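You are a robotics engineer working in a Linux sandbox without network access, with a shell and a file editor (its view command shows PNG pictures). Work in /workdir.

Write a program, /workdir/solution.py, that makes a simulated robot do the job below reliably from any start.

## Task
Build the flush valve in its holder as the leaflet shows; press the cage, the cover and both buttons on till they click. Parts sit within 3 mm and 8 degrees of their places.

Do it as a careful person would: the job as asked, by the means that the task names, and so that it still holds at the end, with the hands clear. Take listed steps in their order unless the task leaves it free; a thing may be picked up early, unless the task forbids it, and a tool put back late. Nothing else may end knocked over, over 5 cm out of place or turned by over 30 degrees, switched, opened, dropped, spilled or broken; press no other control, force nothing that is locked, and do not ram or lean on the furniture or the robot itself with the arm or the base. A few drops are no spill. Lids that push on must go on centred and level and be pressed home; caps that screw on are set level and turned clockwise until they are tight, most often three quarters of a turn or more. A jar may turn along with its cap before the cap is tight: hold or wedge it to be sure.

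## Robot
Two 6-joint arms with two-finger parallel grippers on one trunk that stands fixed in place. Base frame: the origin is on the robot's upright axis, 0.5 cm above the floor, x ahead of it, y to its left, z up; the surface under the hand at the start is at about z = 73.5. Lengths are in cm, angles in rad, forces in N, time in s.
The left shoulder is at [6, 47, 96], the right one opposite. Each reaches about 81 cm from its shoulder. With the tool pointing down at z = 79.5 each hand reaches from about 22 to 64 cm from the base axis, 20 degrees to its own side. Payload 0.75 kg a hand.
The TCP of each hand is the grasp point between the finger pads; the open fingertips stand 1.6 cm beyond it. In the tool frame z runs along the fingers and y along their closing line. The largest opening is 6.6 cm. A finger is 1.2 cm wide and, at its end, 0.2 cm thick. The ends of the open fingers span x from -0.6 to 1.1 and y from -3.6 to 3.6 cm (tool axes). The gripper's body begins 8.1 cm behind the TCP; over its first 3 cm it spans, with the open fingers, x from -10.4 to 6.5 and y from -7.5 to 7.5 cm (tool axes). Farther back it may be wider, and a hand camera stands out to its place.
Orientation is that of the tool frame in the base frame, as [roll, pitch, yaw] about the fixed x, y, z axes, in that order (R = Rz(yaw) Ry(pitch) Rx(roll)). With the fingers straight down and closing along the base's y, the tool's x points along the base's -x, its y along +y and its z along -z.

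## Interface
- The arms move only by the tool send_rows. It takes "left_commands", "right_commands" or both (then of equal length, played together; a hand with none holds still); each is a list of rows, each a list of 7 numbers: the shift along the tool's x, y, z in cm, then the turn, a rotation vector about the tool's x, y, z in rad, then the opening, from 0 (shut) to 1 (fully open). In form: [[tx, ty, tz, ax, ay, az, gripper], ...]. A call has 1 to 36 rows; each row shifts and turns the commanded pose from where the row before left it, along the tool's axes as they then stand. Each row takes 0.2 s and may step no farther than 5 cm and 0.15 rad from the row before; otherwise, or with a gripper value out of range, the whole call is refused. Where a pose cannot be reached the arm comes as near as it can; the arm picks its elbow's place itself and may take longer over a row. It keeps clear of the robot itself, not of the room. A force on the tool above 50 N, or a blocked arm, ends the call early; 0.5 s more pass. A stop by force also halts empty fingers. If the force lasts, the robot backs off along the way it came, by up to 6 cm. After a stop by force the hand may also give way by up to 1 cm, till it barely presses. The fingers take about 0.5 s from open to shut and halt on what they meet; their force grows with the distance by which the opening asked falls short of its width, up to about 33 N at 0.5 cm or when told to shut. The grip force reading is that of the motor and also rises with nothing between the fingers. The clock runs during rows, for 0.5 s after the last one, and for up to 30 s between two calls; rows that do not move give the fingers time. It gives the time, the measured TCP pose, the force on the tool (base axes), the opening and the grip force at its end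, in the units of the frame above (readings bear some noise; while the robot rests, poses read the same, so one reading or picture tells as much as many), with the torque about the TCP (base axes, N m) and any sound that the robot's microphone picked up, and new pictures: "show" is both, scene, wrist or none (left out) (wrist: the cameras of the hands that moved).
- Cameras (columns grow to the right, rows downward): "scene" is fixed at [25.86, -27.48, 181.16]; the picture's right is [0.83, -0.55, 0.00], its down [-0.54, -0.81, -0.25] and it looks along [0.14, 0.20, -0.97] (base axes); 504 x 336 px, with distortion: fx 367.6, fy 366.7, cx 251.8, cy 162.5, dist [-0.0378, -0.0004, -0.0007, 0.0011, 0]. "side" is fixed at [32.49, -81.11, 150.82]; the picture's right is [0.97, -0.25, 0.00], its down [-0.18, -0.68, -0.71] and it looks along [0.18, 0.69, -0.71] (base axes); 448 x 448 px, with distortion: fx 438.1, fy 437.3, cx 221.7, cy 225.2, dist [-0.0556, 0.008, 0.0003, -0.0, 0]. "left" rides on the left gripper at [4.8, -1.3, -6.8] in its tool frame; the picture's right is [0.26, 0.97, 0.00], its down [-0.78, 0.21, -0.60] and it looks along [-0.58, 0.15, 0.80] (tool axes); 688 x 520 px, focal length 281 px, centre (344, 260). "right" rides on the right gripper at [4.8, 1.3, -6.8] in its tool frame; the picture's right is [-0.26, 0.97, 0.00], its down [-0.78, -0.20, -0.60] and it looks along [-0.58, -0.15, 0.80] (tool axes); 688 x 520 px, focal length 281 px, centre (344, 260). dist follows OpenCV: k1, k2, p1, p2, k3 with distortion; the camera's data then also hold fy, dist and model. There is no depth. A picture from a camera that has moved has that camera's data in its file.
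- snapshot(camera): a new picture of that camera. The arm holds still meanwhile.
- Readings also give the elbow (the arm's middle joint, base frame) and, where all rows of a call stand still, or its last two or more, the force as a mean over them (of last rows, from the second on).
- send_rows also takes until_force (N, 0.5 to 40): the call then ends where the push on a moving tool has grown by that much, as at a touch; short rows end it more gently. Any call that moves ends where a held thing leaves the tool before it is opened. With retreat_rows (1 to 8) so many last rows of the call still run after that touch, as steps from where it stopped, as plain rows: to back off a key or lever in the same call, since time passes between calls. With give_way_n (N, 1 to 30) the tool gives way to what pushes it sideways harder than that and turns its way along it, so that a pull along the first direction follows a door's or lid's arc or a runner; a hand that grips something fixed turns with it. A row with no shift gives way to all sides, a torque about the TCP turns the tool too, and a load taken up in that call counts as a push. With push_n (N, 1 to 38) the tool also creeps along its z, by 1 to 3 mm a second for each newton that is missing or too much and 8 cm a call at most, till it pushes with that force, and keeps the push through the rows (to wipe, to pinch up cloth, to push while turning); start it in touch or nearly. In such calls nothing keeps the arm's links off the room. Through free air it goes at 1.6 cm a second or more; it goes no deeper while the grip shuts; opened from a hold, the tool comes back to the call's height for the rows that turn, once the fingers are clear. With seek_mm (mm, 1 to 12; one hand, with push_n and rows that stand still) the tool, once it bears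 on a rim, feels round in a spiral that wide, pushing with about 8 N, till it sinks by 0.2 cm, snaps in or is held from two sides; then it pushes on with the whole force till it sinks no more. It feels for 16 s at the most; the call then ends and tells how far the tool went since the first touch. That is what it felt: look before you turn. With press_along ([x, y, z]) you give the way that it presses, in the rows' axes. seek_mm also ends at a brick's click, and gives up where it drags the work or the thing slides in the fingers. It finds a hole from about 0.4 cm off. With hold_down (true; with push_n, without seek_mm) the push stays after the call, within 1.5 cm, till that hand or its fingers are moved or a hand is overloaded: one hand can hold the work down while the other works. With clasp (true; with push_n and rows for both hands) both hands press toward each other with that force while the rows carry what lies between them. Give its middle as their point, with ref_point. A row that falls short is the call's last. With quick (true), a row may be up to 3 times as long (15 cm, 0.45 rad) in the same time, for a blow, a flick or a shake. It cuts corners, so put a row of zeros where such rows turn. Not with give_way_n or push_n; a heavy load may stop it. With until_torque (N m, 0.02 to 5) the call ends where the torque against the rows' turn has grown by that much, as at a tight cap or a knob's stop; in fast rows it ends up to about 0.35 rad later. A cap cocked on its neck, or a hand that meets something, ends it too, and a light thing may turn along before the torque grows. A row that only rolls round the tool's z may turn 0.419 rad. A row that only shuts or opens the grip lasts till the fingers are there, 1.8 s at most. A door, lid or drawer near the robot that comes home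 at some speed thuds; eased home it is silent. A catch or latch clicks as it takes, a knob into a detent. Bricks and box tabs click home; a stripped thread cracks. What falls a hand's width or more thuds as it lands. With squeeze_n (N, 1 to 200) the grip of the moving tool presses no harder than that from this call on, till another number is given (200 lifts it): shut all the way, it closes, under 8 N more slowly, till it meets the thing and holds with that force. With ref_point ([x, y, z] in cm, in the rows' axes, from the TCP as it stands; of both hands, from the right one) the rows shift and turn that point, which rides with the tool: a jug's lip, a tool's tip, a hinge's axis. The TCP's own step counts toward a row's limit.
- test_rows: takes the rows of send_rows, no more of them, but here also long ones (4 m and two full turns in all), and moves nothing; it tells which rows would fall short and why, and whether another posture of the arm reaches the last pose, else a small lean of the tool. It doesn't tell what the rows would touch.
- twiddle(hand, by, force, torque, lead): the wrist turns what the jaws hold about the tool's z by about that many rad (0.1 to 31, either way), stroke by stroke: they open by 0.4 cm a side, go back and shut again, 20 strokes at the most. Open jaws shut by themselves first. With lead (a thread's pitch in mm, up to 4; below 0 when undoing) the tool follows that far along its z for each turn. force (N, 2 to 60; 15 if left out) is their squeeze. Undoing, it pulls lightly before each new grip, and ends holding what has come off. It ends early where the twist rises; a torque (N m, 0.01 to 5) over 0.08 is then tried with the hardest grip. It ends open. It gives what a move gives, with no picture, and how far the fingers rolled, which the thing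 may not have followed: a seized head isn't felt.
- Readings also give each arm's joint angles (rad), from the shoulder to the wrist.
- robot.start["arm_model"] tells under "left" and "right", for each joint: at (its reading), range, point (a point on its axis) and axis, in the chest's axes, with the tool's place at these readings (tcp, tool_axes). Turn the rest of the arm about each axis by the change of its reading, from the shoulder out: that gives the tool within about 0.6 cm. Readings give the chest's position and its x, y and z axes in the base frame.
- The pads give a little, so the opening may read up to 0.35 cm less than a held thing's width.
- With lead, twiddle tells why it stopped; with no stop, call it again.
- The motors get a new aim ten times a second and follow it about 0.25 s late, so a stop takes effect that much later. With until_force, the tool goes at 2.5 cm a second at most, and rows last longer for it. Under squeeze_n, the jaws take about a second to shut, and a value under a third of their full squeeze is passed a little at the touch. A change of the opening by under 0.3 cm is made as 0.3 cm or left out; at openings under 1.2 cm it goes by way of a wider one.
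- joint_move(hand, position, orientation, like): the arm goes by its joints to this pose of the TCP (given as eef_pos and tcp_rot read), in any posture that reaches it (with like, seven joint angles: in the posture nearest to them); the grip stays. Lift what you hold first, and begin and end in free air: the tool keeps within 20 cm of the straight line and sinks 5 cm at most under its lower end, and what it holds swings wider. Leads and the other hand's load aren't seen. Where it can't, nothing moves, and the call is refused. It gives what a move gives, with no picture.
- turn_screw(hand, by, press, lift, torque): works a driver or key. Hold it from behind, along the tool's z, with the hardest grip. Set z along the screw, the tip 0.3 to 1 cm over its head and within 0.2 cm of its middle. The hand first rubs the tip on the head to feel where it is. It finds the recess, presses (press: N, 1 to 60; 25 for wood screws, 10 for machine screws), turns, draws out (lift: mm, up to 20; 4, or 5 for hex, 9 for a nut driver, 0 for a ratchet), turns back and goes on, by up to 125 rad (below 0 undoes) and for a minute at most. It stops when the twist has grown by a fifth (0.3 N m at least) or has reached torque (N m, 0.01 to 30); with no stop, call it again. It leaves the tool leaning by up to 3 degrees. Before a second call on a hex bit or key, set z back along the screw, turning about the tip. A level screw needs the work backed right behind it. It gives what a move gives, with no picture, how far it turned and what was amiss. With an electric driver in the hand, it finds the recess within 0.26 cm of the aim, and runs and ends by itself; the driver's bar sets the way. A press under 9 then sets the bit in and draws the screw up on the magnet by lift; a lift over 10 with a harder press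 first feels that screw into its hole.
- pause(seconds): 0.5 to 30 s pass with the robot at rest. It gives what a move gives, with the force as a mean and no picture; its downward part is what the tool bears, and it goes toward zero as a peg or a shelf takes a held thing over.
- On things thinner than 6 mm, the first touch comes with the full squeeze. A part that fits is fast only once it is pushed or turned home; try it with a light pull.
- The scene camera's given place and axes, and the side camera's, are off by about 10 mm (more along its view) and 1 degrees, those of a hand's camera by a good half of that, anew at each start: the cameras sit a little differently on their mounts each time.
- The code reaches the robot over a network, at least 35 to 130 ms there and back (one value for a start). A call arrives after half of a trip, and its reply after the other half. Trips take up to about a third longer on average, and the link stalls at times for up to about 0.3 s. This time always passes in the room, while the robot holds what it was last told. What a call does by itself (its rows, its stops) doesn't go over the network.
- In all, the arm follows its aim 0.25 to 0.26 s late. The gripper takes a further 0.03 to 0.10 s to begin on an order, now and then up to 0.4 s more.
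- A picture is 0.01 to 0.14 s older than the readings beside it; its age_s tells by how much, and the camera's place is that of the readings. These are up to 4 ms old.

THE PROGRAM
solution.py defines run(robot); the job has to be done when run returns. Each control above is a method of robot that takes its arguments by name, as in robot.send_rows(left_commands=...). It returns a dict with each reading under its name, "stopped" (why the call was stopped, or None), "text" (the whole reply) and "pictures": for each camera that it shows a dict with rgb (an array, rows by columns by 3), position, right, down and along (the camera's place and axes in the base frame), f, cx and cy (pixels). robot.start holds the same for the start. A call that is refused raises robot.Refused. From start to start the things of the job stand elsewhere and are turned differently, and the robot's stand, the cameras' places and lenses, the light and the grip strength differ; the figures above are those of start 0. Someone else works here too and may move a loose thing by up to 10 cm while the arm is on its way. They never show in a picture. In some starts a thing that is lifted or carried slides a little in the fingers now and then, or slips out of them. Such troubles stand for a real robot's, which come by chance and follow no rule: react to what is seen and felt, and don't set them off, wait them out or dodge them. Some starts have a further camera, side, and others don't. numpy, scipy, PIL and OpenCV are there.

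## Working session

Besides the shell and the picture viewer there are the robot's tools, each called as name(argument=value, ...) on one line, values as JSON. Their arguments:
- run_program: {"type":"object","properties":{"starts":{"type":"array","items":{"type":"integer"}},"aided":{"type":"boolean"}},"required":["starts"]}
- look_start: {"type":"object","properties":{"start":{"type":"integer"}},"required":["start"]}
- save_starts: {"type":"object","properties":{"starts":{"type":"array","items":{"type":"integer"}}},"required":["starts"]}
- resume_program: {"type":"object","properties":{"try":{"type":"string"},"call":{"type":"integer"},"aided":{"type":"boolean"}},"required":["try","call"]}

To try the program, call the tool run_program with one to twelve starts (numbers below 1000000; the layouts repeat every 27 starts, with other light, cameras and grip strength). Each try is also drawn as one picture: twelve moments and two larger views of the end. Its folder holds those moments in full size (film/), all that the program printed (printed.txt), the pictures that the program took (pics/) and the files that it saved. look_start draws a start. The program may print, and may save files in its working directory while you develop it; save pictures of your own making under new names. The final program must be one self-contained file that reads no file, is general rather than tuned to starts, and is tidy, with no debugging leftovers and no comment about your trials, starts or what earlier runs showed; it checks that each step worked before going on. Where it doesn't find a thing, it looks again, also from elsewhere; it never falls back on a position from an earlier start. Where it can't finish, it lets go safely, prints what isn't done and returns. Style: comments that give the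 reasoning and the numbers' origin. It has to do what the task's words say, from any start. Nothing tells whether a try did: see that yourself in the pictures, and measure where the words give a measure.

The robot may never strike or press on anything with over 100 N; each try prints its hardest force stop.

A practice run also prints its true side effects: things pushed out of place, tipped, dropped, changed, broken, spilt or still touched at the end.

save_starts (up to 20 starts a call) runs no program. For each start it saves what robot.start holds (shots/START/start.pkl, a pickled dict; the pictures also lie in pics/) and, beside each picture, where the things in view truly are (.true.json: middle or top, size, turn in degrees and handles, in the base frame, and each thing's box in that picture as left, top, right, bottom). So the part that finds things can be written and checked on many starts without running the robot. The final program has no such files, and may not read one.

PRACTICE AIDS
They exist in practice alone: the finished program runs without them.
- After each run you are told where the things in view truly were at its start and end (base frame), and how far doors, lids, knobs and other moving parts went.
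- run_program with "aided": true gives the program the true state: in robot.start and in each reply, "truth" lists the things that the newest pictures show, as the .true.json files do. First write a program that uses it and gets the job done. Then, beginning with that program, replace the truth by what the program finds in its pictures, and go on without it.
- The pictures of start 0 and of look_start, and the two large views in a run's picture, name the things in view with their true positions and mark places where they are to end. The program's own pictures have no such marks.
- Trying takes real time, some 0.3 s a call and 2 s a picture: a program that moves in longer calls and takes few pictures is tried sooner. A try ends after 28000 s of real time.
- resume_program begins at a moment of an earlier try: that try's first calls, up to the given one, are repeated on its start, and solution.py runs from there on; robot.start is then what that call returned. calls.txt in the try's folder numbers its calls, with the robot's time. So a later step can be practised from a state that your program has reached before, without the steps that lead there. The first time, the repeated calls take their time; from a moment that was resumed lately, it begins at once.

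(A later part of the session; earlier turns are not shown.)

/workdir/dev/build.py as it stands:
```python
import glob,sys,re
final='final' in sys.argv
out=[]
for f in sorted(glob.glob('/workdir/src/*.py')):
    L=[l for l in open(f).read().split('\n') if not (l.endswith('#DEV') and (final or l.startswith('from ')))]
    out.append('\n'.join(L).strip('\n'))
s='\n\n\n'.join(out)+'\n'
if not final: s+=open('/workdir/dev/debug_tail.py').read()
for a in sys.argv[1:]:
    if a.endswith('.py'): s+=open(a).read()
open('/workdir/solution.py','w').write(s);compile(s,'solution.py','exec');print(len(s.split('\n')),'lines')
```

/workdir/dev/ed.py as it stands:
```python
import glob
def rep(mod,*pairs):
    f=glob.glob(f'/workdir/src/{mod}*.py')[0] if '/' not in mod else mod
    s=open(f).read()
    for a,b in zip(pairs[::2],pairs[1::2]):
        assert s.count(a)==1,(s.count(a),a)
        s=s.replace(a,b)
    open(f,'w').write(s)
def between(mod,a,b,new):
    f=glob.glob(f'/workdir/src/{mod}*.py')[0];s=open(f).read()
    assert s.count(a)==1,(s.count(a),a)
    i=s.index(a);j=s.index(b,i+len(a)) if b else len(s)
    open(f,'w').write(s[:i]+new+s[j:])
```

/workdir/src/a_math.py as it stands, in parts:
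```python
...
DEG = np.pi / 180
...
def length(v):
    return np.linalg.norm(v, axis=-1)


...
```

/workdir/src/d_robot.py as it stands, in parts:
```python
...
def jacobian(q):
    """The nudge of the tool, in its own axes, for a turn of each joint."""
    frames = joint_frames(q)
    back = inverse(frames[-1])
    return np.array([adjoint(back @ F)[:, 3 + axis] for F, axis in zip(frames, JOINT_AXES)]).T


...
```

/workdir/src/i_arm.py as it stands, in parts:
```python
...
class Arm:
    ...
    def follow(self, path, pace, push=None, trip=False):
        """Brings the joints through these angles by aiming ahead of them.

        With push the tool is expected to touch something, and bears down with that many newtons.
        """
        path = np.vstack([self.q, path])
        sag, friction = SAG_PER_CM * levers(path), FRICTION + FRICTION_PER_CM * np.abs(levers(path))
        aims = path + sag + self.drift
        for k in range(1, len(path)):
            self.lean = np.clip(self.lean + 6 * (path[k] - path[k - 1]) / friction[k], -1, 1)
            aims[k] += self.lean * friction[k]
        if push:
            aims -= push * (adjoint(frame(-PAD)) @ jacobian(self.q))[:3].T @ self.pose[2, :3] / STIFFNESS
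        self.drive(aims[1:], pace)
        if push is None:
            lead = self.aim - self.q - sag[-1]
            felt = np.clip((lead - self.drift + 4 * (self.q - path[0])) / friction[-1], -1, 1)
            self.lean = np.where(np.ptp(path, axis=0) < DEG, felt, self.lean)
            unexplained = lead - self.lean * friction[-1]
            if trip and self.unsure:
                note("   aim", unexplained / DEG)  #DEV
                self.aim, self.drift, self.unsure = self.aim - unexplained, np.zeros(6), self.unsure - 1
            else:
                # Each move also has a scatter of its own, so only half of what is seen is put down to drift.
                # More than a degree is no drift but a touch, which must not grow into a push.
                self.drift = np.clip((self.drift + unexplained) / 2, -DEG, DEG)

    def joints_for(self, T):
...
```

```bash
cd /workdir && cat src/d_robot.py src/k_fit.py src/l_job.py
```

```text
from c_view import *  #DEV


# ---------------------------------------------------------------------------
# The robot's build: link lengths and joint ranges as in its arm model, the
# hand as in its description and as its own camera shows it.
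# ---------------------------------------------------------------------------
SHOULDER = {"left": frame((6, 47, 96)), "right": frame((6, -47, 96))}
OTHER = {"left": "right", "right": "left"}
UPPER_ARM, CRANK = np.hypot(5.955, 30), np.arctan2(5.955, 30)
FOREARM, HAND = 30.0, 19.97
JOINT_AXES = (2, 1, 1, 2, 1, 2)
# The elbow stays 20 degrees short of straight and the wrist 12 degrees, since
# a straight joint would let the arm choose another posture than the planned one.
LOWEST = np.array([-2.0, -1.7, CRANK + 20 * DEG, -2.95, 12 * DEG, -2.95])
HIGHEST = np.array([2.0, 1.2, 2.9, 2.95, 2.1, 2.95])
# A motor's aim may lie beyond these, up to the joint's true end.
AIM_RANGE = (-3.04, -1.8, CRANK + 4 * DEG, -3.04, 2 * DEG, -3.04), (3.04, 1.218, 3.1, 3.04, 2.19, 3.04)
# How hard each joint pulls toward its aim, in N cm per rad (from pressing on a fixed surface).
STIFFNESS = np.array([7600, 26500, 22700, 5000, 10500, 5000])
# Push fits take up to about 28 N; the robot stops itself at 50 N.
HARDEST_PUSH = 36
WIDEST = 6.6
# The shoulders stand on a deck. The robot keeps its hands off this x and z of the
# deck's front edge, and this far from the shoulders' upright axes (found with test_rows).
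DECK, COLUMN = (17.6, 83.2), 9.0
# The middle of the last square centimetre of a finger's pad, in the tool frame.
PAD = np.array([0.34, 0.0, 1.1])
# On the camera's side of the fingers: the corner of their tips, and the middle of their straight edges.
TIP, EDGE = np.array([0.836, 0.0, 1.6]), np.array([1.187, 0.0, -0.2])
# Midway between the two hands' cameras, in the tool frame.
LENS = (4.8, 0.0, -6.8)
DOWN = np.diag([-1.0, 1.0, -1.0])
BLACK = (25, 25, 25)
LINK = Shape(BLACK, blocks=[block((-3.5, 3.5), (-4, 4), (-3, 32))], spacing=1.5)


def joint_frames(q):
    """The frame after each of the six joints, from the shoulder; the last one is the tool's."""
    q = np.moveaxis(q, -1, 0)
    steps = [(0, rot_z(q[0])), (0, rot_y(q[1] + CRANK)), (UPPER_ARM, rot_y(q[2] - CRANK)),
             (FOREARM, rot_z(q[3])), (0, rot_y(q[4])), (HAND, rot_z(q[5]))]
    return list(itertools.accumulate((frame(reach * UP, R) for reach, R in steps), np.matmul))


def tool_at(q):
    return joint_frames(q)[-1]


def joints_for(T):
    """The joint angles, elbow up, for a tool pose given from the shoulder."""
    wrist = T[..., :3, 3] - HAND * T[..., :3, 2]
    span = length(wrist)
    waist, pitch = np.arctan2(wrist[..., 1], wrist[..., 0]), np.arccos(wrist[..., 2] / span)
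    upper, fore = (pitch + side * np.arccos(np.clip((a * a + span ** 2 - b * b) / (2 * a * span), -1, 1))
                   for side, a, b in ((-1, UPPER_ARM, FOREARM), (1, FOREARM, UPPER_ARM)))
    R = rot_y(-fore) @ rot_z(-waist) @ T[..., :3, :3]
    return np.stack([waist, upper - CRANK, fore - upper + CRANK, np.arctan2(R[..., 1, 2], R[..., 0, 2]),
                     tilt_of(R), np.arctan2(R[..., 2, 1], -R[..., 2, 0])], -1)


def levers(q):
    """The lever that the tool's weight has on each joint, signed like the rise it makes."""
    frames = joint_frames(q)
    return np.stack([np.cross(F[..., :3, axis], (frames[-1] - F)[..., :3, 3])[..., 2]
                     for F, axis in zip(frames, JOINT_AXES)], -1)


def jacobian(q):
    """The nudge of the tool, in its own axes, for a turn of each joint."""
    frames = joint_frames(q)
    back = inverse(frames[-1])
    return np.array([adjoint(back @ F)[:, 3 + axis] for F, axis in zip(frames, JOINT_AXES)]).T


def strain(q):
    """How awkward a posture is: 0 when easy, about 1 for each joint at a limit, infinite beyond."""
    room = np.minimum(q - LOWEST, HIGHEST - q) / (np.array([10, 5, 25, 90, 25, 50]) * DEG)
    return np.where(room.min(-1) < 0, np.inf, np.sum(np.maximum(1 - room, 0) ** 2, -1))


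def body_room(poses, shape):
    """How far a solid stays from the deck and the shoulders, for poses in the base frame."""
    room = np.full(len(poses), 9.0)
    near = (poses[:, 0, :3] @ shape.corners.T).min(1) + poses[:, 0, 3] < DECK[0] + 4
    x, y, z = (poses[near, :3, :3] @ shape.skin.T + poses[near, :3, 3:]).transpose(1, 0, 2)
    axis = SHOULDER["left"][:2, 3]
    room[near] = np.minimum(np.maximum(x - DECK[0], z - DECK[1]),
                            np.hypot(x - axis[0], np.abs(y) - axis[1]) - COLUMN).min(1)
    return room


def leaning(azimuth, tilt):
    """The tool's axes with a level closing line, the fingers tilted from straight down to an azimuth.

    With a positive tilt the hand's camera is underneath.
    """
    return rot_z(azimuth) @ rot_y(-tilt) @ DOWN


@functools.lru_cache(maxsize=None)
def _hand_shapes(gap):
    finger = block((-1.75, 1.694), (0.435, 2.126), (-2.8, 1.6), (-0.159, 0.836), (0, 0.166))
    knuckle = block((-2.8, 2.6), (0.7, 3.1), (-8.1, -2.5), (-1.8, 1.8), (0.35, 2.6))
    fingers, knuckles = ([(b + (0, gap / 2, 0)) * (1, side, 1) for side in (1, -1)] for b in (finger, knuckle))
    rest = knuckles + [block((-3.5, 3.5), (-7.5, 7.5), (-11.5, -8.1)),    # rail
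                       block((-3.5, 3.5), (-4, 4), (-22, -11.5)),         # motors
                       block((-11.1, -3.5), (-2.3, 2.3), (-14, -9.3))]    # bracket
    camera = block((3.3, 6.5), (-3, 3), (-9.5, -6.3))
    tips = Shape(BLACK, blocks=fingers, spacing=0.12)
    # The fingers' roots lie inside the knuckles, and show no edges.
    tips.creases = tips.creases[tips.points[:, 2] > -2.5]
    return tips, Shape(BLACK, blocks=rest, spacing=1.5), Shape(BLACK, blocks=fingers + rest + [camera], spacing=0.8)


def hand_shapes(gap):
    """The fingers, what else hides things from the hand's camera, and the whole hand."""
    return _hand_shapes(round(float(gap), 2))
from j_scout import *  #DEV


# ---------------------------------------------------------------------------
# Putting one held part in its place, with the other hand's camera watching.
# ---------------------------------------------------------------------------
def place_of(world, part):
    """Where a part belongs, going by where its host has come to sit."""
    T = world.pose(part.host) @ frame(part.place * world.scale)
    if part.host == "cage":
        # The cage has no direction of its own.
        T = T @ frame(R=rot_z(yaw_of(inverse(T) @ world.pose("seat"))))
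    return T


def misfit(world, part):
    """Shift and turn from a part's place to where it is."""
    T = world.pose(part.name)
    return offset(part.turned_like(place_of(world, part), T), T)


def jostle(world):
    """The seat only lies on its gasket, so a touch may shift and rock it with all that it carries."""
    if world.parent["seat"] == "holder":
        A = adjoint(frame(2.2 * UP))
        world.loosen("seat", A @ spread((0.05, 0.05, 0.01), 0.5 * DEG) @ A.T)


def check_spin(world, part, sights):
    """Makes sure of how a part in a hand or on the valve is turned round its axis."""
    name, parent, doubt = part.name, world.parent[part.name], spread(0.05, (DEG, DEG, 5 * DEG))
    poses = [world.value[name], *(world.value[name] @ part.false_spins)]
    merits = np.array([sum(s.guess(name, P, doubt, s.solids({name}), parent).merit for s in sights) for P in poses])
    # The right turn leads the wrong ones by 0.1 or more.
    if merits.max() > merits[0] + 0.06:
        note("spun", name, 15 * merits.argmax(), merits[0], merits.max())  #DEV
        world.put(name, poses[merits.argmax()], doubt, parent)
        for sight in sights:
            sight.follow(name)


class Fitting:
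    def __init__(self, arm, part, move):
        self.arm, self.watcher, self.part, self.move, self.world = arm, arm.other, part, move, arm.world
        self.entries = np.array(part.entries) * self.world.scale
        # Below these heights it is sure to be in each lead-in.
        self.insides = np.maximum(self.entries - part.bite, 0.25)
        self.planned_hold = inverse(arm.planner.grips(part)[move.grip])
        self.take_aim()

    def take_aim(self, guide=None):
        """Fixes the goal on the holder, so that it doesn't follow a host that the hand pushes aside."""
        world = self.world
        goal = self.part.turned_like(place_of(world, self.part), self.move.end)
        self.nose = self.part.nose * world.scale * bool(guide)
        if guide:
            top = apply(inverse(goal) @ world.pose(guide), SHAPES[guide].height * world.scale * UP)
            goal = goal @ frame((top - self.nose) * (1, 1, 0))
        self.goal = inverse(world.pose("holder")) @ goal

    @property
    def error(self):
        """Shift of the part's nose and turn of the part, from the goal."""
        T = self.world.pose(self.part.name)
        goal = self.part.turned_like(self.world.pose("holder") @ self.goal, T)
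        return offset(goal @ frame(self.nose), T @ frame(self.nose))

    @property
    def height(self):
        return self.error[2]

    @property
    def clicked(self):
        return self.part.clicks and self.part.name in self.world.clicked

    @property
    def led(self):
        """Tight rubber leans as it is pushed; a hand that leant along would only cock it more."""
        return self.part.rubber and self.part.tight and self.height < self.insides[0]

    def tool_for(self, height):
        world, part = self.world, self.part
        hold = world.value[part.name]
        if self.led:
            hold = about(apply(hold, part.shape.middle), self.planned_hold[:3, :3] @ hold[:3, :3].T) @ hold
        return world.pose("holder") @ self.goal @ frame(height * UP) @ inverse(hold)

    def look(self, shift=0.12, angle=2.5 * DEG, spin=False):
        """Both cameras see how the part sits in the hand, given about how far it may have slid and pivoted."""
        arm = self.arm
        e0 = self.error  #DEV
        clear = [arm.check_hold(shift, angle), self.part.name in self.watcher.look().seen]
        # Rubber bends in the grip, and then matches its model less well.
        if not any(clear) and not self.part.rubber:
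            raise Setback("it doesn't show clearly in the hand")
        if spin:
            check_spin(self.world, self.part, (arm.sight, self.watcher.sight))
        note("error", *(e / np.repeat([.1, DEG], 3) for e in (e0, self.error)))  #DEV
        pivoted = length(offset(self.planned_hold, self.world.value[self.part.name])[3:])
        room = hand_shapes(arm.gap)[2].distance(self.tool_for(0.8)[None], arm.planner.obstacles())[0]
        if pivoted > (8 if room < 0 and not self.led else 25) * DEG:
            raise Setback("it has turned too far in the fingers")

    def ease_and_look(self):
        self.arm.slide(self.arm.pose, push=0)
        jostle(self.world)
        self.look()

    def square(self, within):
        return length(self.error[:2]) < within and length(self.error[3:]) < 5 * DEG

    def bring(self, hold):
        """Brings the watcher to its post and, unless it is on its way in already, the part over its place."""
        part, arm, watcher = self.part, self.arm, self.watcher
        entry, end = self.entries[0], self.move.end
        busy = [raised(end, h) @ inverse(hold) for h in (entry, 0, entry + 2.5, entry + 6.5)]
        post = arm.planner.vantage(
            watcher.side, end[:3, 3] + UP * (0.6 * entry + 0.3 * part.shape.height), UP, (16, 19, 22, 26, 31, 37), (30, 40, 20, 10),
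            busy + [backed_off(busy[1])], apply(raised(end, entry), part.shape.skin[::3]))
        watcher.opening = 1.0
        early = post is not None and arm.planner.arm_gaps(watcher.side, watcher.joints_for(post)).min() > 6
        early = early and watcher.try_move(post)
        if not self.move.threaded:
            arm.move_to(busy[2], margin=3 if early else 10)
        if post is not None and not early:
            if arm.planner.arm_gaps(watcher.side, watcher.joints_for(post)).min() < 3:
                watcher.park()
            watcher.try_move(post)

    def sink(self, level, most, push=0, stride=0.8):
        """Lowers the part to a height or a click, pushing with up to most newtons. Gives the last push."""
        arm, astray = self.arm, length(self.error[:2]) + 0.3
        for _ in range(50):
            before = self.height
            # Pushed hard onto a rim, a part makes the soft arm skid sideways.
            skids = push > 12 and length(self.error[:2]) > astray
            if before < level or self.clicked or skids:
                break
            step = np.clip(before - max(level - 0.15, -0.1), 0.15, stride)
            arm.slide(self.tool_for(before - step), 0.4, push=push)
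            note("sink", round(push), self.error / np.repeat([.1, DEG], 3), arm.reply[arm.side + "_force"], arm.gap)  #DEV
            lag = step - (before - self.height)
            stuck = lag > 0.7 * step
            if stuck and push >= most:
                break
            # An arm that lags bears down with about 6 N a cm, but also sideways; so its lag is
            # turned into a straight push for the next step, and slow going is met with short steps.
            push = np.clip(push + 6 * (lag - 0.05) + 3 * stuck, 0, most)
            stride = np.clip(2 * (step - lag), 0.2, 0.8)
        return push

    def back_out(self, entry):
        self.arm.slide(raised(self.arm.pose, max(entry + 1.3 - self.height, 0.5)))
        jostle(self.world)

    def enter(self):
        """Gets the part past its lead-ins. The arm scatters by a millimetre, so it may take some tries."""
        arm, failures = self.arm, 0
        while self.height > self.insides[-1] and not self.clicked:
            k = np.argmax(self.height > self.insides)
            entry, inside, guide = self.entries[k], self.insides[k], None if k else self.part.guide
            depth = max(entry - 0.52, 0.18)
            self.take_aim(guide)
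            self.sink(entry + 1, 8)
            self.look(0.05, 1.5 * DEG, spin=failures > 0)
            self.take_aim(guide)
            arm.settle(self.tool_for(min(entry + 0.35, self.height)), apply(self.world.value[self.part.name], self.nose), 0.1)
            self.sink(depth, 4)
            self.ease_and_look()
            # If it is stuck although centred, the fit is a tight one and wants a firm push.
            # Only rubber and catches need their full force right at the lead-in.
            if self.height > inside and self.square(0.1 + 0.02 * failures):
                firm = 14 + failures * (4 if self.part.rubber or self.part.clicks else 1)
                self.sink(depth - 0.05, min(firm, HARDEST_PUSH), push=6, stride=0.2)
                self.ease_and_look()
            if self.height > inside and not self.clicked:
                failures += 1
                if failures > 7:
                    raise Setback("it doesn't go in")
                self.back_out(entry)

    def press_home(self, forces):
        """Presses in rounds, each harder, and looks between them: the part may have slid in the fingers."""
< truncated lines 302-351 >
...-0.35 if part.clicks else -0.1, HARDEST_PUSH, push=3, stride=0.25)
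            arm.slide(arm.pose, push=0)
        finally:
            world.hand_over(part.name, part.carrier)
        arm.slide(raised(arm.pose, 1), 0.6)
        arm.slide(backed_off(arm.pose, 0.7), 1.2)
from k_fit import *  #DEV


# ---------------------------------------------------------------------------
# The job: fetch, fit, check; after a setback, look afresh and go on.
# ---------------------------------------------------------------------------
class Lost(Exception):
    """The job can't go on."""


class Job:
    def __init__(self, robot):
        self.robot, self.world = robot, World()
        self.planner = Planner(self.world)
        self.arms = {}
        for side in SHOULDER:
            self.arms[side] = Arm(robot, self.planner, self.arms, side)
        self.scout = Scout(self.world, self.planner, self.arms)
        self.fitted = set()
        self.penalties = collections.defaultdict(lambda: np.zeros((len(SHOULDER), *TILTS.shape)))

    def sits_right(self, part, leeway=1):
        """The task allows 3 mm and 8 degrees; a little of that is kept for the measurement."""
        if self.world.parent[part.name] != part.carrier or part.clicks and part.name not in self.world.clicked:
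            return False
        error = misfit(self.world, part)
        return length(error[:3]) < 0.27 * leeway and length(error[3:]) < 7 * DEG * leeway

    def wants_push(self, part):
        """Whether a hard, tight part stands square in its last lead-in."""
        if not part.top or self.world.parent[part.name] != part.carrier:
            return False
        error = misfit(self.world, part)
        return length(error[:2]) < 0.2 and error[2] < part.entries[-1] * self.world.scale - 0.25 and length(error[3:]) < 6 * DEG

    def shun(self, part, move):
        """Makes a grip that failed, and those like it, dearer for the next plan."""
        unlike = np.hypot(wrap(AZIMUTHS - AZIMUTHS[move.grip]) / 2, wrap(TILTS - TILTS[move.grip])) / (12 * DEG)
        self.penalties[part][list(SHOULDER).index(move.side)] += np.exp(-unlike ** 2)

    def approach(self, part):
        """Plans a grip and brings the open hand before the part, until a close look agrees with the plan."""
        world, planner = self.world, self.planner
        for _ in range(6):
            if not self.scout.find({part.name}):
                self.seek_on_valve(part)
                raise Lost("it is nowhere to be seen") if part.name in world.missing else Setback("it is on the valve")
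            move = planner.next_move(part, place_of(world, part), self.penalties[part])
            if move is None:
                for arm, T in self.scout.closer(world.pose(part.name)[:3, 3], 20):
                    arm.move_to(T)
                    arm.look(search=True).confirm(part)
                raise Setback("no grip reaches it")
            arm, before = self.arms[move.side], world.pose(part.name)
            arm.opening = planner.opening(part.half_widths[move.grip]) / WIDEST
            arm.move_to(backed_off(before @ planner.grips(part)[move.grip], 1.2))
            arm.look(search=True).confirm(part)
            change = offset(before, part.turned_like(world.pose(part.name), before))
            if part.name not in world.missing and length(change * (1, 1, 1, 5, 5, 5)) < 1.2:
                return arm, move
            note("moved", part.name in world.missing, change)  #DEV
        raise Setback("it doesn't show clearly")

    def pick(self, arm, part, grip):
        world = self.world
        hold, width = self.planner.grips(part)[grip], 2 * part.half_widths[grip] * world.scale
        start = world.pose(part.name)

        def target():
            tool = part.turned_like(world.pose(part.name), start) @ hold
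            return raised(tool, max(0.15 - lowest(tool, hand_shapes(arm.gap)[0].corners).min(), 0))

        arm.slide(backed_off(target(), 0.45), 1.5)
        arm.settle(backed_off(target(), 0.4), within=0.2)
        arm.slide(target(), 0.6)
        if arm.look().fits[part.name].merit < 0.4:
            arm.sight.confirm(part)
        if part.name in world.missing or length(offset(arm.pose, target())) > 1:
            arm.slide(backed_off(arm.pose), 1.2)
            raise Setback("it isn't between the fingers")
        arm.settle(target(), within=0.12)
        # Rubber is held lightly, so that it stays round; 200 lifts the limit.
        arm.shut(10 if part.rubber else 200)
        note("gap", arm.gap, "expected", width, arm.reply[arm.side + "_gripper_force"])  #DEV
        # The pads give by up to 3.5 mm. A box that is taken askew turns toward the pads.
        if not (1.0 if part.askew[grip] else width - 0.5) < arm.gap < width + 0.3:
            arm.set_gap(width + 1.8)
            arm.slide(backed_off(arm.pose), 1.2)
            world.missing.add(part.name)
            raise Setback("the fingers missed it")
        # Closing has brought it to the middle between the pads, and square to them.
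        held = inverse(arm.pose) @ part.turned_like(world.pose(part.name), start)
        point = apply(held @ hold, PAD)
        across = held[:3, :3] @ hold[:3, 1] if part.boxy else unit((0, 1, 0) - held[1, 2] * held[:3, 2])
        held = frame((0, -point[1], 0)) @ about(point, swing(across, (0, 1, 0))) @ held
        world.put(part.name, held, np.zeros((6, 6)), arm.side)
        world.handled.add(part.name)

    def set_down(self, arm, part, T=None):
        """Puts a held part on the table, at the pose T or wherever it is left most upright."""
        world = self.world
        T = self.planner.refuge(arm.side, part) if T is None else T
        if T is None:
            raise Setback("there is no room to put it down")
        arm.move_to(raised(T, 4) @ inverse(world.value[part.name]))
        arm.check_hold(0.1, 2 * DEG)
        tool = part.turned_like(T, world.pose(part.name)) @ inverse(world.value[part.name])
        arm.slide(raised(tool, 0.7))
        arm.settle(raised(tool, 0.5), within=0.2)
        arm.slide(raised(tool, -0.1), 0.3, push=1)
        arm.let_go(None)
        if min(length(rest[2] - R[2]) for rest in part.rests for R in T[:3, :3] @ rot_z(part.spins)) > 0.15:
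            # It was let go leaning, and has tipped onto one face or another.
            return self.write_off(part.name)
        T = part.resting(T[:3, :3], apply(T, part.shape.middle * world.scale), world.scale)
        world.put(part.name, T, world.footing(part, T, 0.4, 6 * DEG))

    def write_off(self, name):
        self.world.hand_over(name, None)
        self.world.missing.add(name)
        self.world.clicked.discard(name)

    def spot_on_valve(self, part):
        """Looks for a part that was let go over its place; it may have slid down, tipped or fallen off."""
        world, name = self.world, part.name
        last, entry = world.value[name], part.entries[0] * world.scale
        T = inverse(world.pose(part.carrier)) @ part.turned_like(place_of(world, part), world.pose(name))
        doubt = spread((0.08, 0.08, 0.2), (2 * DEG, 2 * DEG, 3 * DEG))
        world.put(name, last, doubt, part.carrier)
        jostle(world)
        sights = [arm.look() for arm in self.arms.values()]
        slid = [last, *(T @ frame(np.outer(np.arange(0, entry + 0.4, 0.4), UP)))]
        tipped = [T @ frame(entry * UP, turn(rot_z(azimuth * DEG)[0] * tilt * DEG))
                  for tilt in (12, 24, 36) for azimuth in range(0, 360, 30)]
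        merit = max(sight.fits[name].merit for sight in sights)
        for poses, doubt in ((slid, 4 * doubt), (tipped, spread(0.5, 7 * DEG))):
            if merit < 0.6 or poses is slid and not self.sits_right(part):
                fits = [[sight.guess(name, P, doubt, sight.solids({name}), part.carrier) for sight in sights] for P in poses]
                merits = np.array([[fit.merit for fit in pair] for pair in fits])
                note("choose", merits.max(1) * 10)  #DEV
                # The clearer view counts double. Without a click, the part has most likely stayed where it was.
                scores = merits.sum(1) + merits.max(1)
                scores[0] += 0.25 * (poses is slid and name not in world.clicked)
                k, best = scores.argmax(), merits[scores.argmax()].argmax()
                if poses is slid or merits[k, best] > merit:
                    merit = merits[k, best]
                    world.put(name, poses[k] @ nudge(fits[k][best].step), doubt, part.carrier)
                    for sight in (sights[best], sights[1 - best]):
                        sight.follow(name)
        check_spin(world, part, sights)
        note("placed", np.array([s.fits[name].merit * 10 for s in sights]), misfit(world, part) / np.repeat([.1, DEG], 3))  #DEV
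        if merit < (0.4 if name in world.clicked else 0.5):
            self.write_off(name)

    def watch(self, point):
        """Turns both hands' cameras on a point of the valve; gives the arms that got there."""
        arms = []
        for arm in self.arms.values():
            post = self.planner.vantage(arm.side, point, BESIDE_FINGERS, (20, 24), (30, 20, 40))
            arm.opening = 1.0
            if post is not None and arm.try_move(post, margin=4):
                arms.append(arm)
        return arms

    def seek_on_valve(self, part):
        place = place_of(self.world, part)
        self.watch(apply(place, part.shape.middle))
        self.world.put(part.name, inverse(self.world.pose(part.carrier)) @ place, np.zeros((6, 6)), part.carrier)
        self.world.missing.discard(part.name)
        self.spot_on_valve(part)

    def press(self, part):
        move = self.planner.next_press(part, self.penalties[part.from_above])
        if move is None:
            raise Setback("no hand reaches its top")
        # Should another press be needed, it comes from another side.
        self.shun(part.from_above, move)
        Fitting(self.arms[move.side], part, move).run_from_above()
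        self.spot_on_valve(part)

    def advance(self, part):
        """Takes a part once, and fits it or sets it down for a better grip."""
        arm, move = self.approach(part)
        try:
            self.pick(arm, part, move.grip)
        except Setback:
            self.shun(part, move)
            raise
        if not move.threaded:
            arm.slide(raised(arm.pose, 3.5))
        arm.check_hold(0.12, 3 * DEG)
        if not move.final:
            return self.set_down(arm, part, move.end)
        Fitting(arm, part, move).run()
        arm.let_go(part.carrier)
        self.spot_on_valve(part)

    def recover(self):
        """Empties both hands: what is on its way in stays there, anything else goes back on the table."""
        world = self.world
        for arm in self.arms.values():
            if arm.held:
                part = PARTS[arm.held]
                error = misfit(world, part)
                astray = length(error[:2])
                if arm.gripping and (astray > OVER_PLACE or error[2] > part.entries[0] * world.scale - part.bite + 0.15):
                    with contextlib.suppress(Blocked):
                        arm.slide(raised(arm.pose, 2))
                    self.set_down(arm, part)
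                elif astray < 3 * OVER_PLACE:    # A hand that slips off a part skids on by some centimetres.
                    arm.let_go(part.carrier)
                    self.spot_on_valve(part)
                else:
                    arm.let_go(None)
                    self.write_off(part.name)

    def complete(self, part):
        """Works on one part until it sits right; tells whether it does."""
        self.world.in_work = part.name
        self.fitted.discard(part.name)
        note("==", part.name)  #DEV
        pressing = False
        for tries_left in range(11, -1, -1):
            try:
                self.recover()
                if self.sits_right(part):
                    self.fitted.add(part.name)
                    return True
                if part.clicks and self.sits_right(part, leeway=2):
                    # What has clicked is locked, and must not be forced.
                    print(f"{part.name}: it seems to have locked a little off its place")
                    return True
                # If pressing it from above doesn't help, it is taken and squared up again.
                pressing = not pressing and self.wants_push(part)
                if tries_left:
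                    (self.press if pressing else self.advance)(part)
            except Lost as reason:
                print(f"{part.name}: {reason}")
                return False
            except Exception as setback:    # Whatever the trouble, a fresh look is the way on.
                print(f"{part.name}: {setback}")
                if not isinstance(setback, Setback): note(traceback.format_exc())  #DEV
                note("SETBACK", part.name, setback)  #DEV
        return False

    def inspect(self, parts):
        """A last look from either side at parts that are still in the open and may have been nudged."""
        world = self.world
        for part in parts:
            world.loosen(part.name, spread(0.05, DEG))
        sights = [arm.look() for arm in self.watch(world.pose("cover")[:3, 3])]
        for name in (part.name for part in parts):
            fits = [sight.fits[name] for sight in sights if sight.fits[name].amount > 40]
            note("inspect", name, np.array([fit.merit * 10 for fit in fits]), misfit(world, PARTS[name]) / np.repeat([.1, DEG], 3))  #DEV
            if fits and max(fit.support for fit in fits) < 0.3:
                self.write_off(name)

    def build(self, steps):
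        self.scout.survey(self.robot.start)
        self.scout.find(set(PARTS))
        if "holder" in self.world.missing:
            raise Lost("the holder is nowhere to be seen")
        if all(self.complete(part) for part in steps):
            # The funnel and the buttons are the only parts that nothing holds down.
            self.inspect(steps[-3:])
            for part in steps[-3:]:
                self.complete(part)

    def finish(self):
        """Puts down whatever is held and draws both hands back; one may first have to make room for another."""
        steps = [self.recover] + [arm.park for arm in self.arms.values()]
        for _ in range(3):
            done = 0
            for step in steps:
                    step()
                    done += 1
            if done == len(steps):
                return


def run(robot):
    job, steps = Job(robot), list(PARTS.values())[1:]
    try:
        job.build(steps)
    except Exception as reason:    # The hands must be emptied and drawn back whatever went wrong.
        print(f"Stopped: {reason}")
    finally:
        job.finish()
    left = [part.name for part in steps if part.name not in job.fitted]
    print("Not fitted: " + ", ".join(left) if left else "The valve is built.")
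```

```bash
cd /workdir && cat > /tmp/e.py <<'E'
from ed import *
rep('i', """                # More than a degree is no drift but a touch, which must not grow into a push.
                self.drift = np.clip((self.drift + unexplained) / 2, -DEG, DEG)
""", """                # What amounts to over a centimetre is no drift but a touch, which must not grow into a push.
                drift = np.clip((self.drift + unexplained) / 2, -2.5 * DEG, 2.5 * DEG)
                self.drift = drift / max(length(jacobian(self.q)[:3] @ drift), 1)
""")
E
dev/py /tmp/e.py && python3 dev/build.py && sed -n 178,238p src/k_fit.py
```

```text
2433 lines
                if failures > 7:
                    raise Setback("it doesn't go in")
                self.back_out(entry)

    def press_home(self, forces):
        """Presses in rounds, each harder, and looks between them: the part may have slid in the fingers."""
        part, arm = self.part, self.arm
        for most in forces:
            self.take_aim()
            hold = self.world.value[part.name]
            # Under a hard push the pads and the gasket give by up to 3 mm.
            push = self.sink(-0.35 if part.clicks else 0.12, most, stride=0.25 if part.tight else 0.8)
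            if not part.clicks and self.height < 0.12:
                arm.slide(self.tool_for(self.height - 0.15), push=push + 3)
            self.ease_and_look()
            if self.clicked or not part.clicks and self.height < 0.17:
                return
            # Once the fingers slide on it, a harder push would only make them skid down its side.
            if part.top and offset(hold, self.world.value[part.name])[2] > 0.2:
                return
            if part.clicks and not self.square(0.15):
                # Drawn back a little, a jammed part comes free and can be squared up.
                arm.slide(self.tool_for(self.height + 0.4), push=0)

    def run(self):
        self.bring(self.world.value[self.part.name])
        self.look(spin=True)
        if self.move.threaded and abs(self.error[5]) > 10 * DEG and not self.clicked:
            self.back_out(self.entries[0])
        self.enter()
        if self.move.threaded or self.part.tight and not self.part.rubber:
            self.press_home((20, 28, HARDEST_PUSH, HARDEST_PUSH))
        else:
            # A loose part that hangs is mostly just wedged by the hand, and drops home once it
            # is let go. Tight rubber stays where it is, and can then be taken with flat fingers.
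            self.press_home((14 if self.part.tight else 10,))

    def run_from_above(self):
        """Presses the part home with the fingers on its top; this takes no friction, as a push by the grip does."""
        world, part, arm = self.world, self.part, self.arm

        def over_top():
            return part.turned_like(world.pose(part.name), self.move.end) @ arm.planner.grips(part.from_above)[self.move.grip]

        arm.opening = 2 * part.from_above.half_widths[self.move.grip] * world.scale / WIDEST
        arm.move_to(backed_off(over_top()))
        self.bring(inverse(over_top()) @ self.move.end)
        for height in (1, 0):
            arm.look()
            self.watcher.look()
            arm.slide(raised(over_top(), height), 0.6)
        arm.settle(over_top())
        arm.slide(raised(over_top(), -HOVER), 0.3, push=1)
        world.hand_over(part.name, arm.side)
        try:
            self.sink(-0.35 if part.clicks else -0.1, HARDEST_PUSH, push=3, stride=0.25)
            arm.slide(arm.pose, push=0)
        finally:
            world.hand_over(part.name, part.carrier)
        arm.slide(raised(arm.pose, 1), 0.6)
        arm.slide(backed_off(arm.pose, 0.7), 1.2)
```

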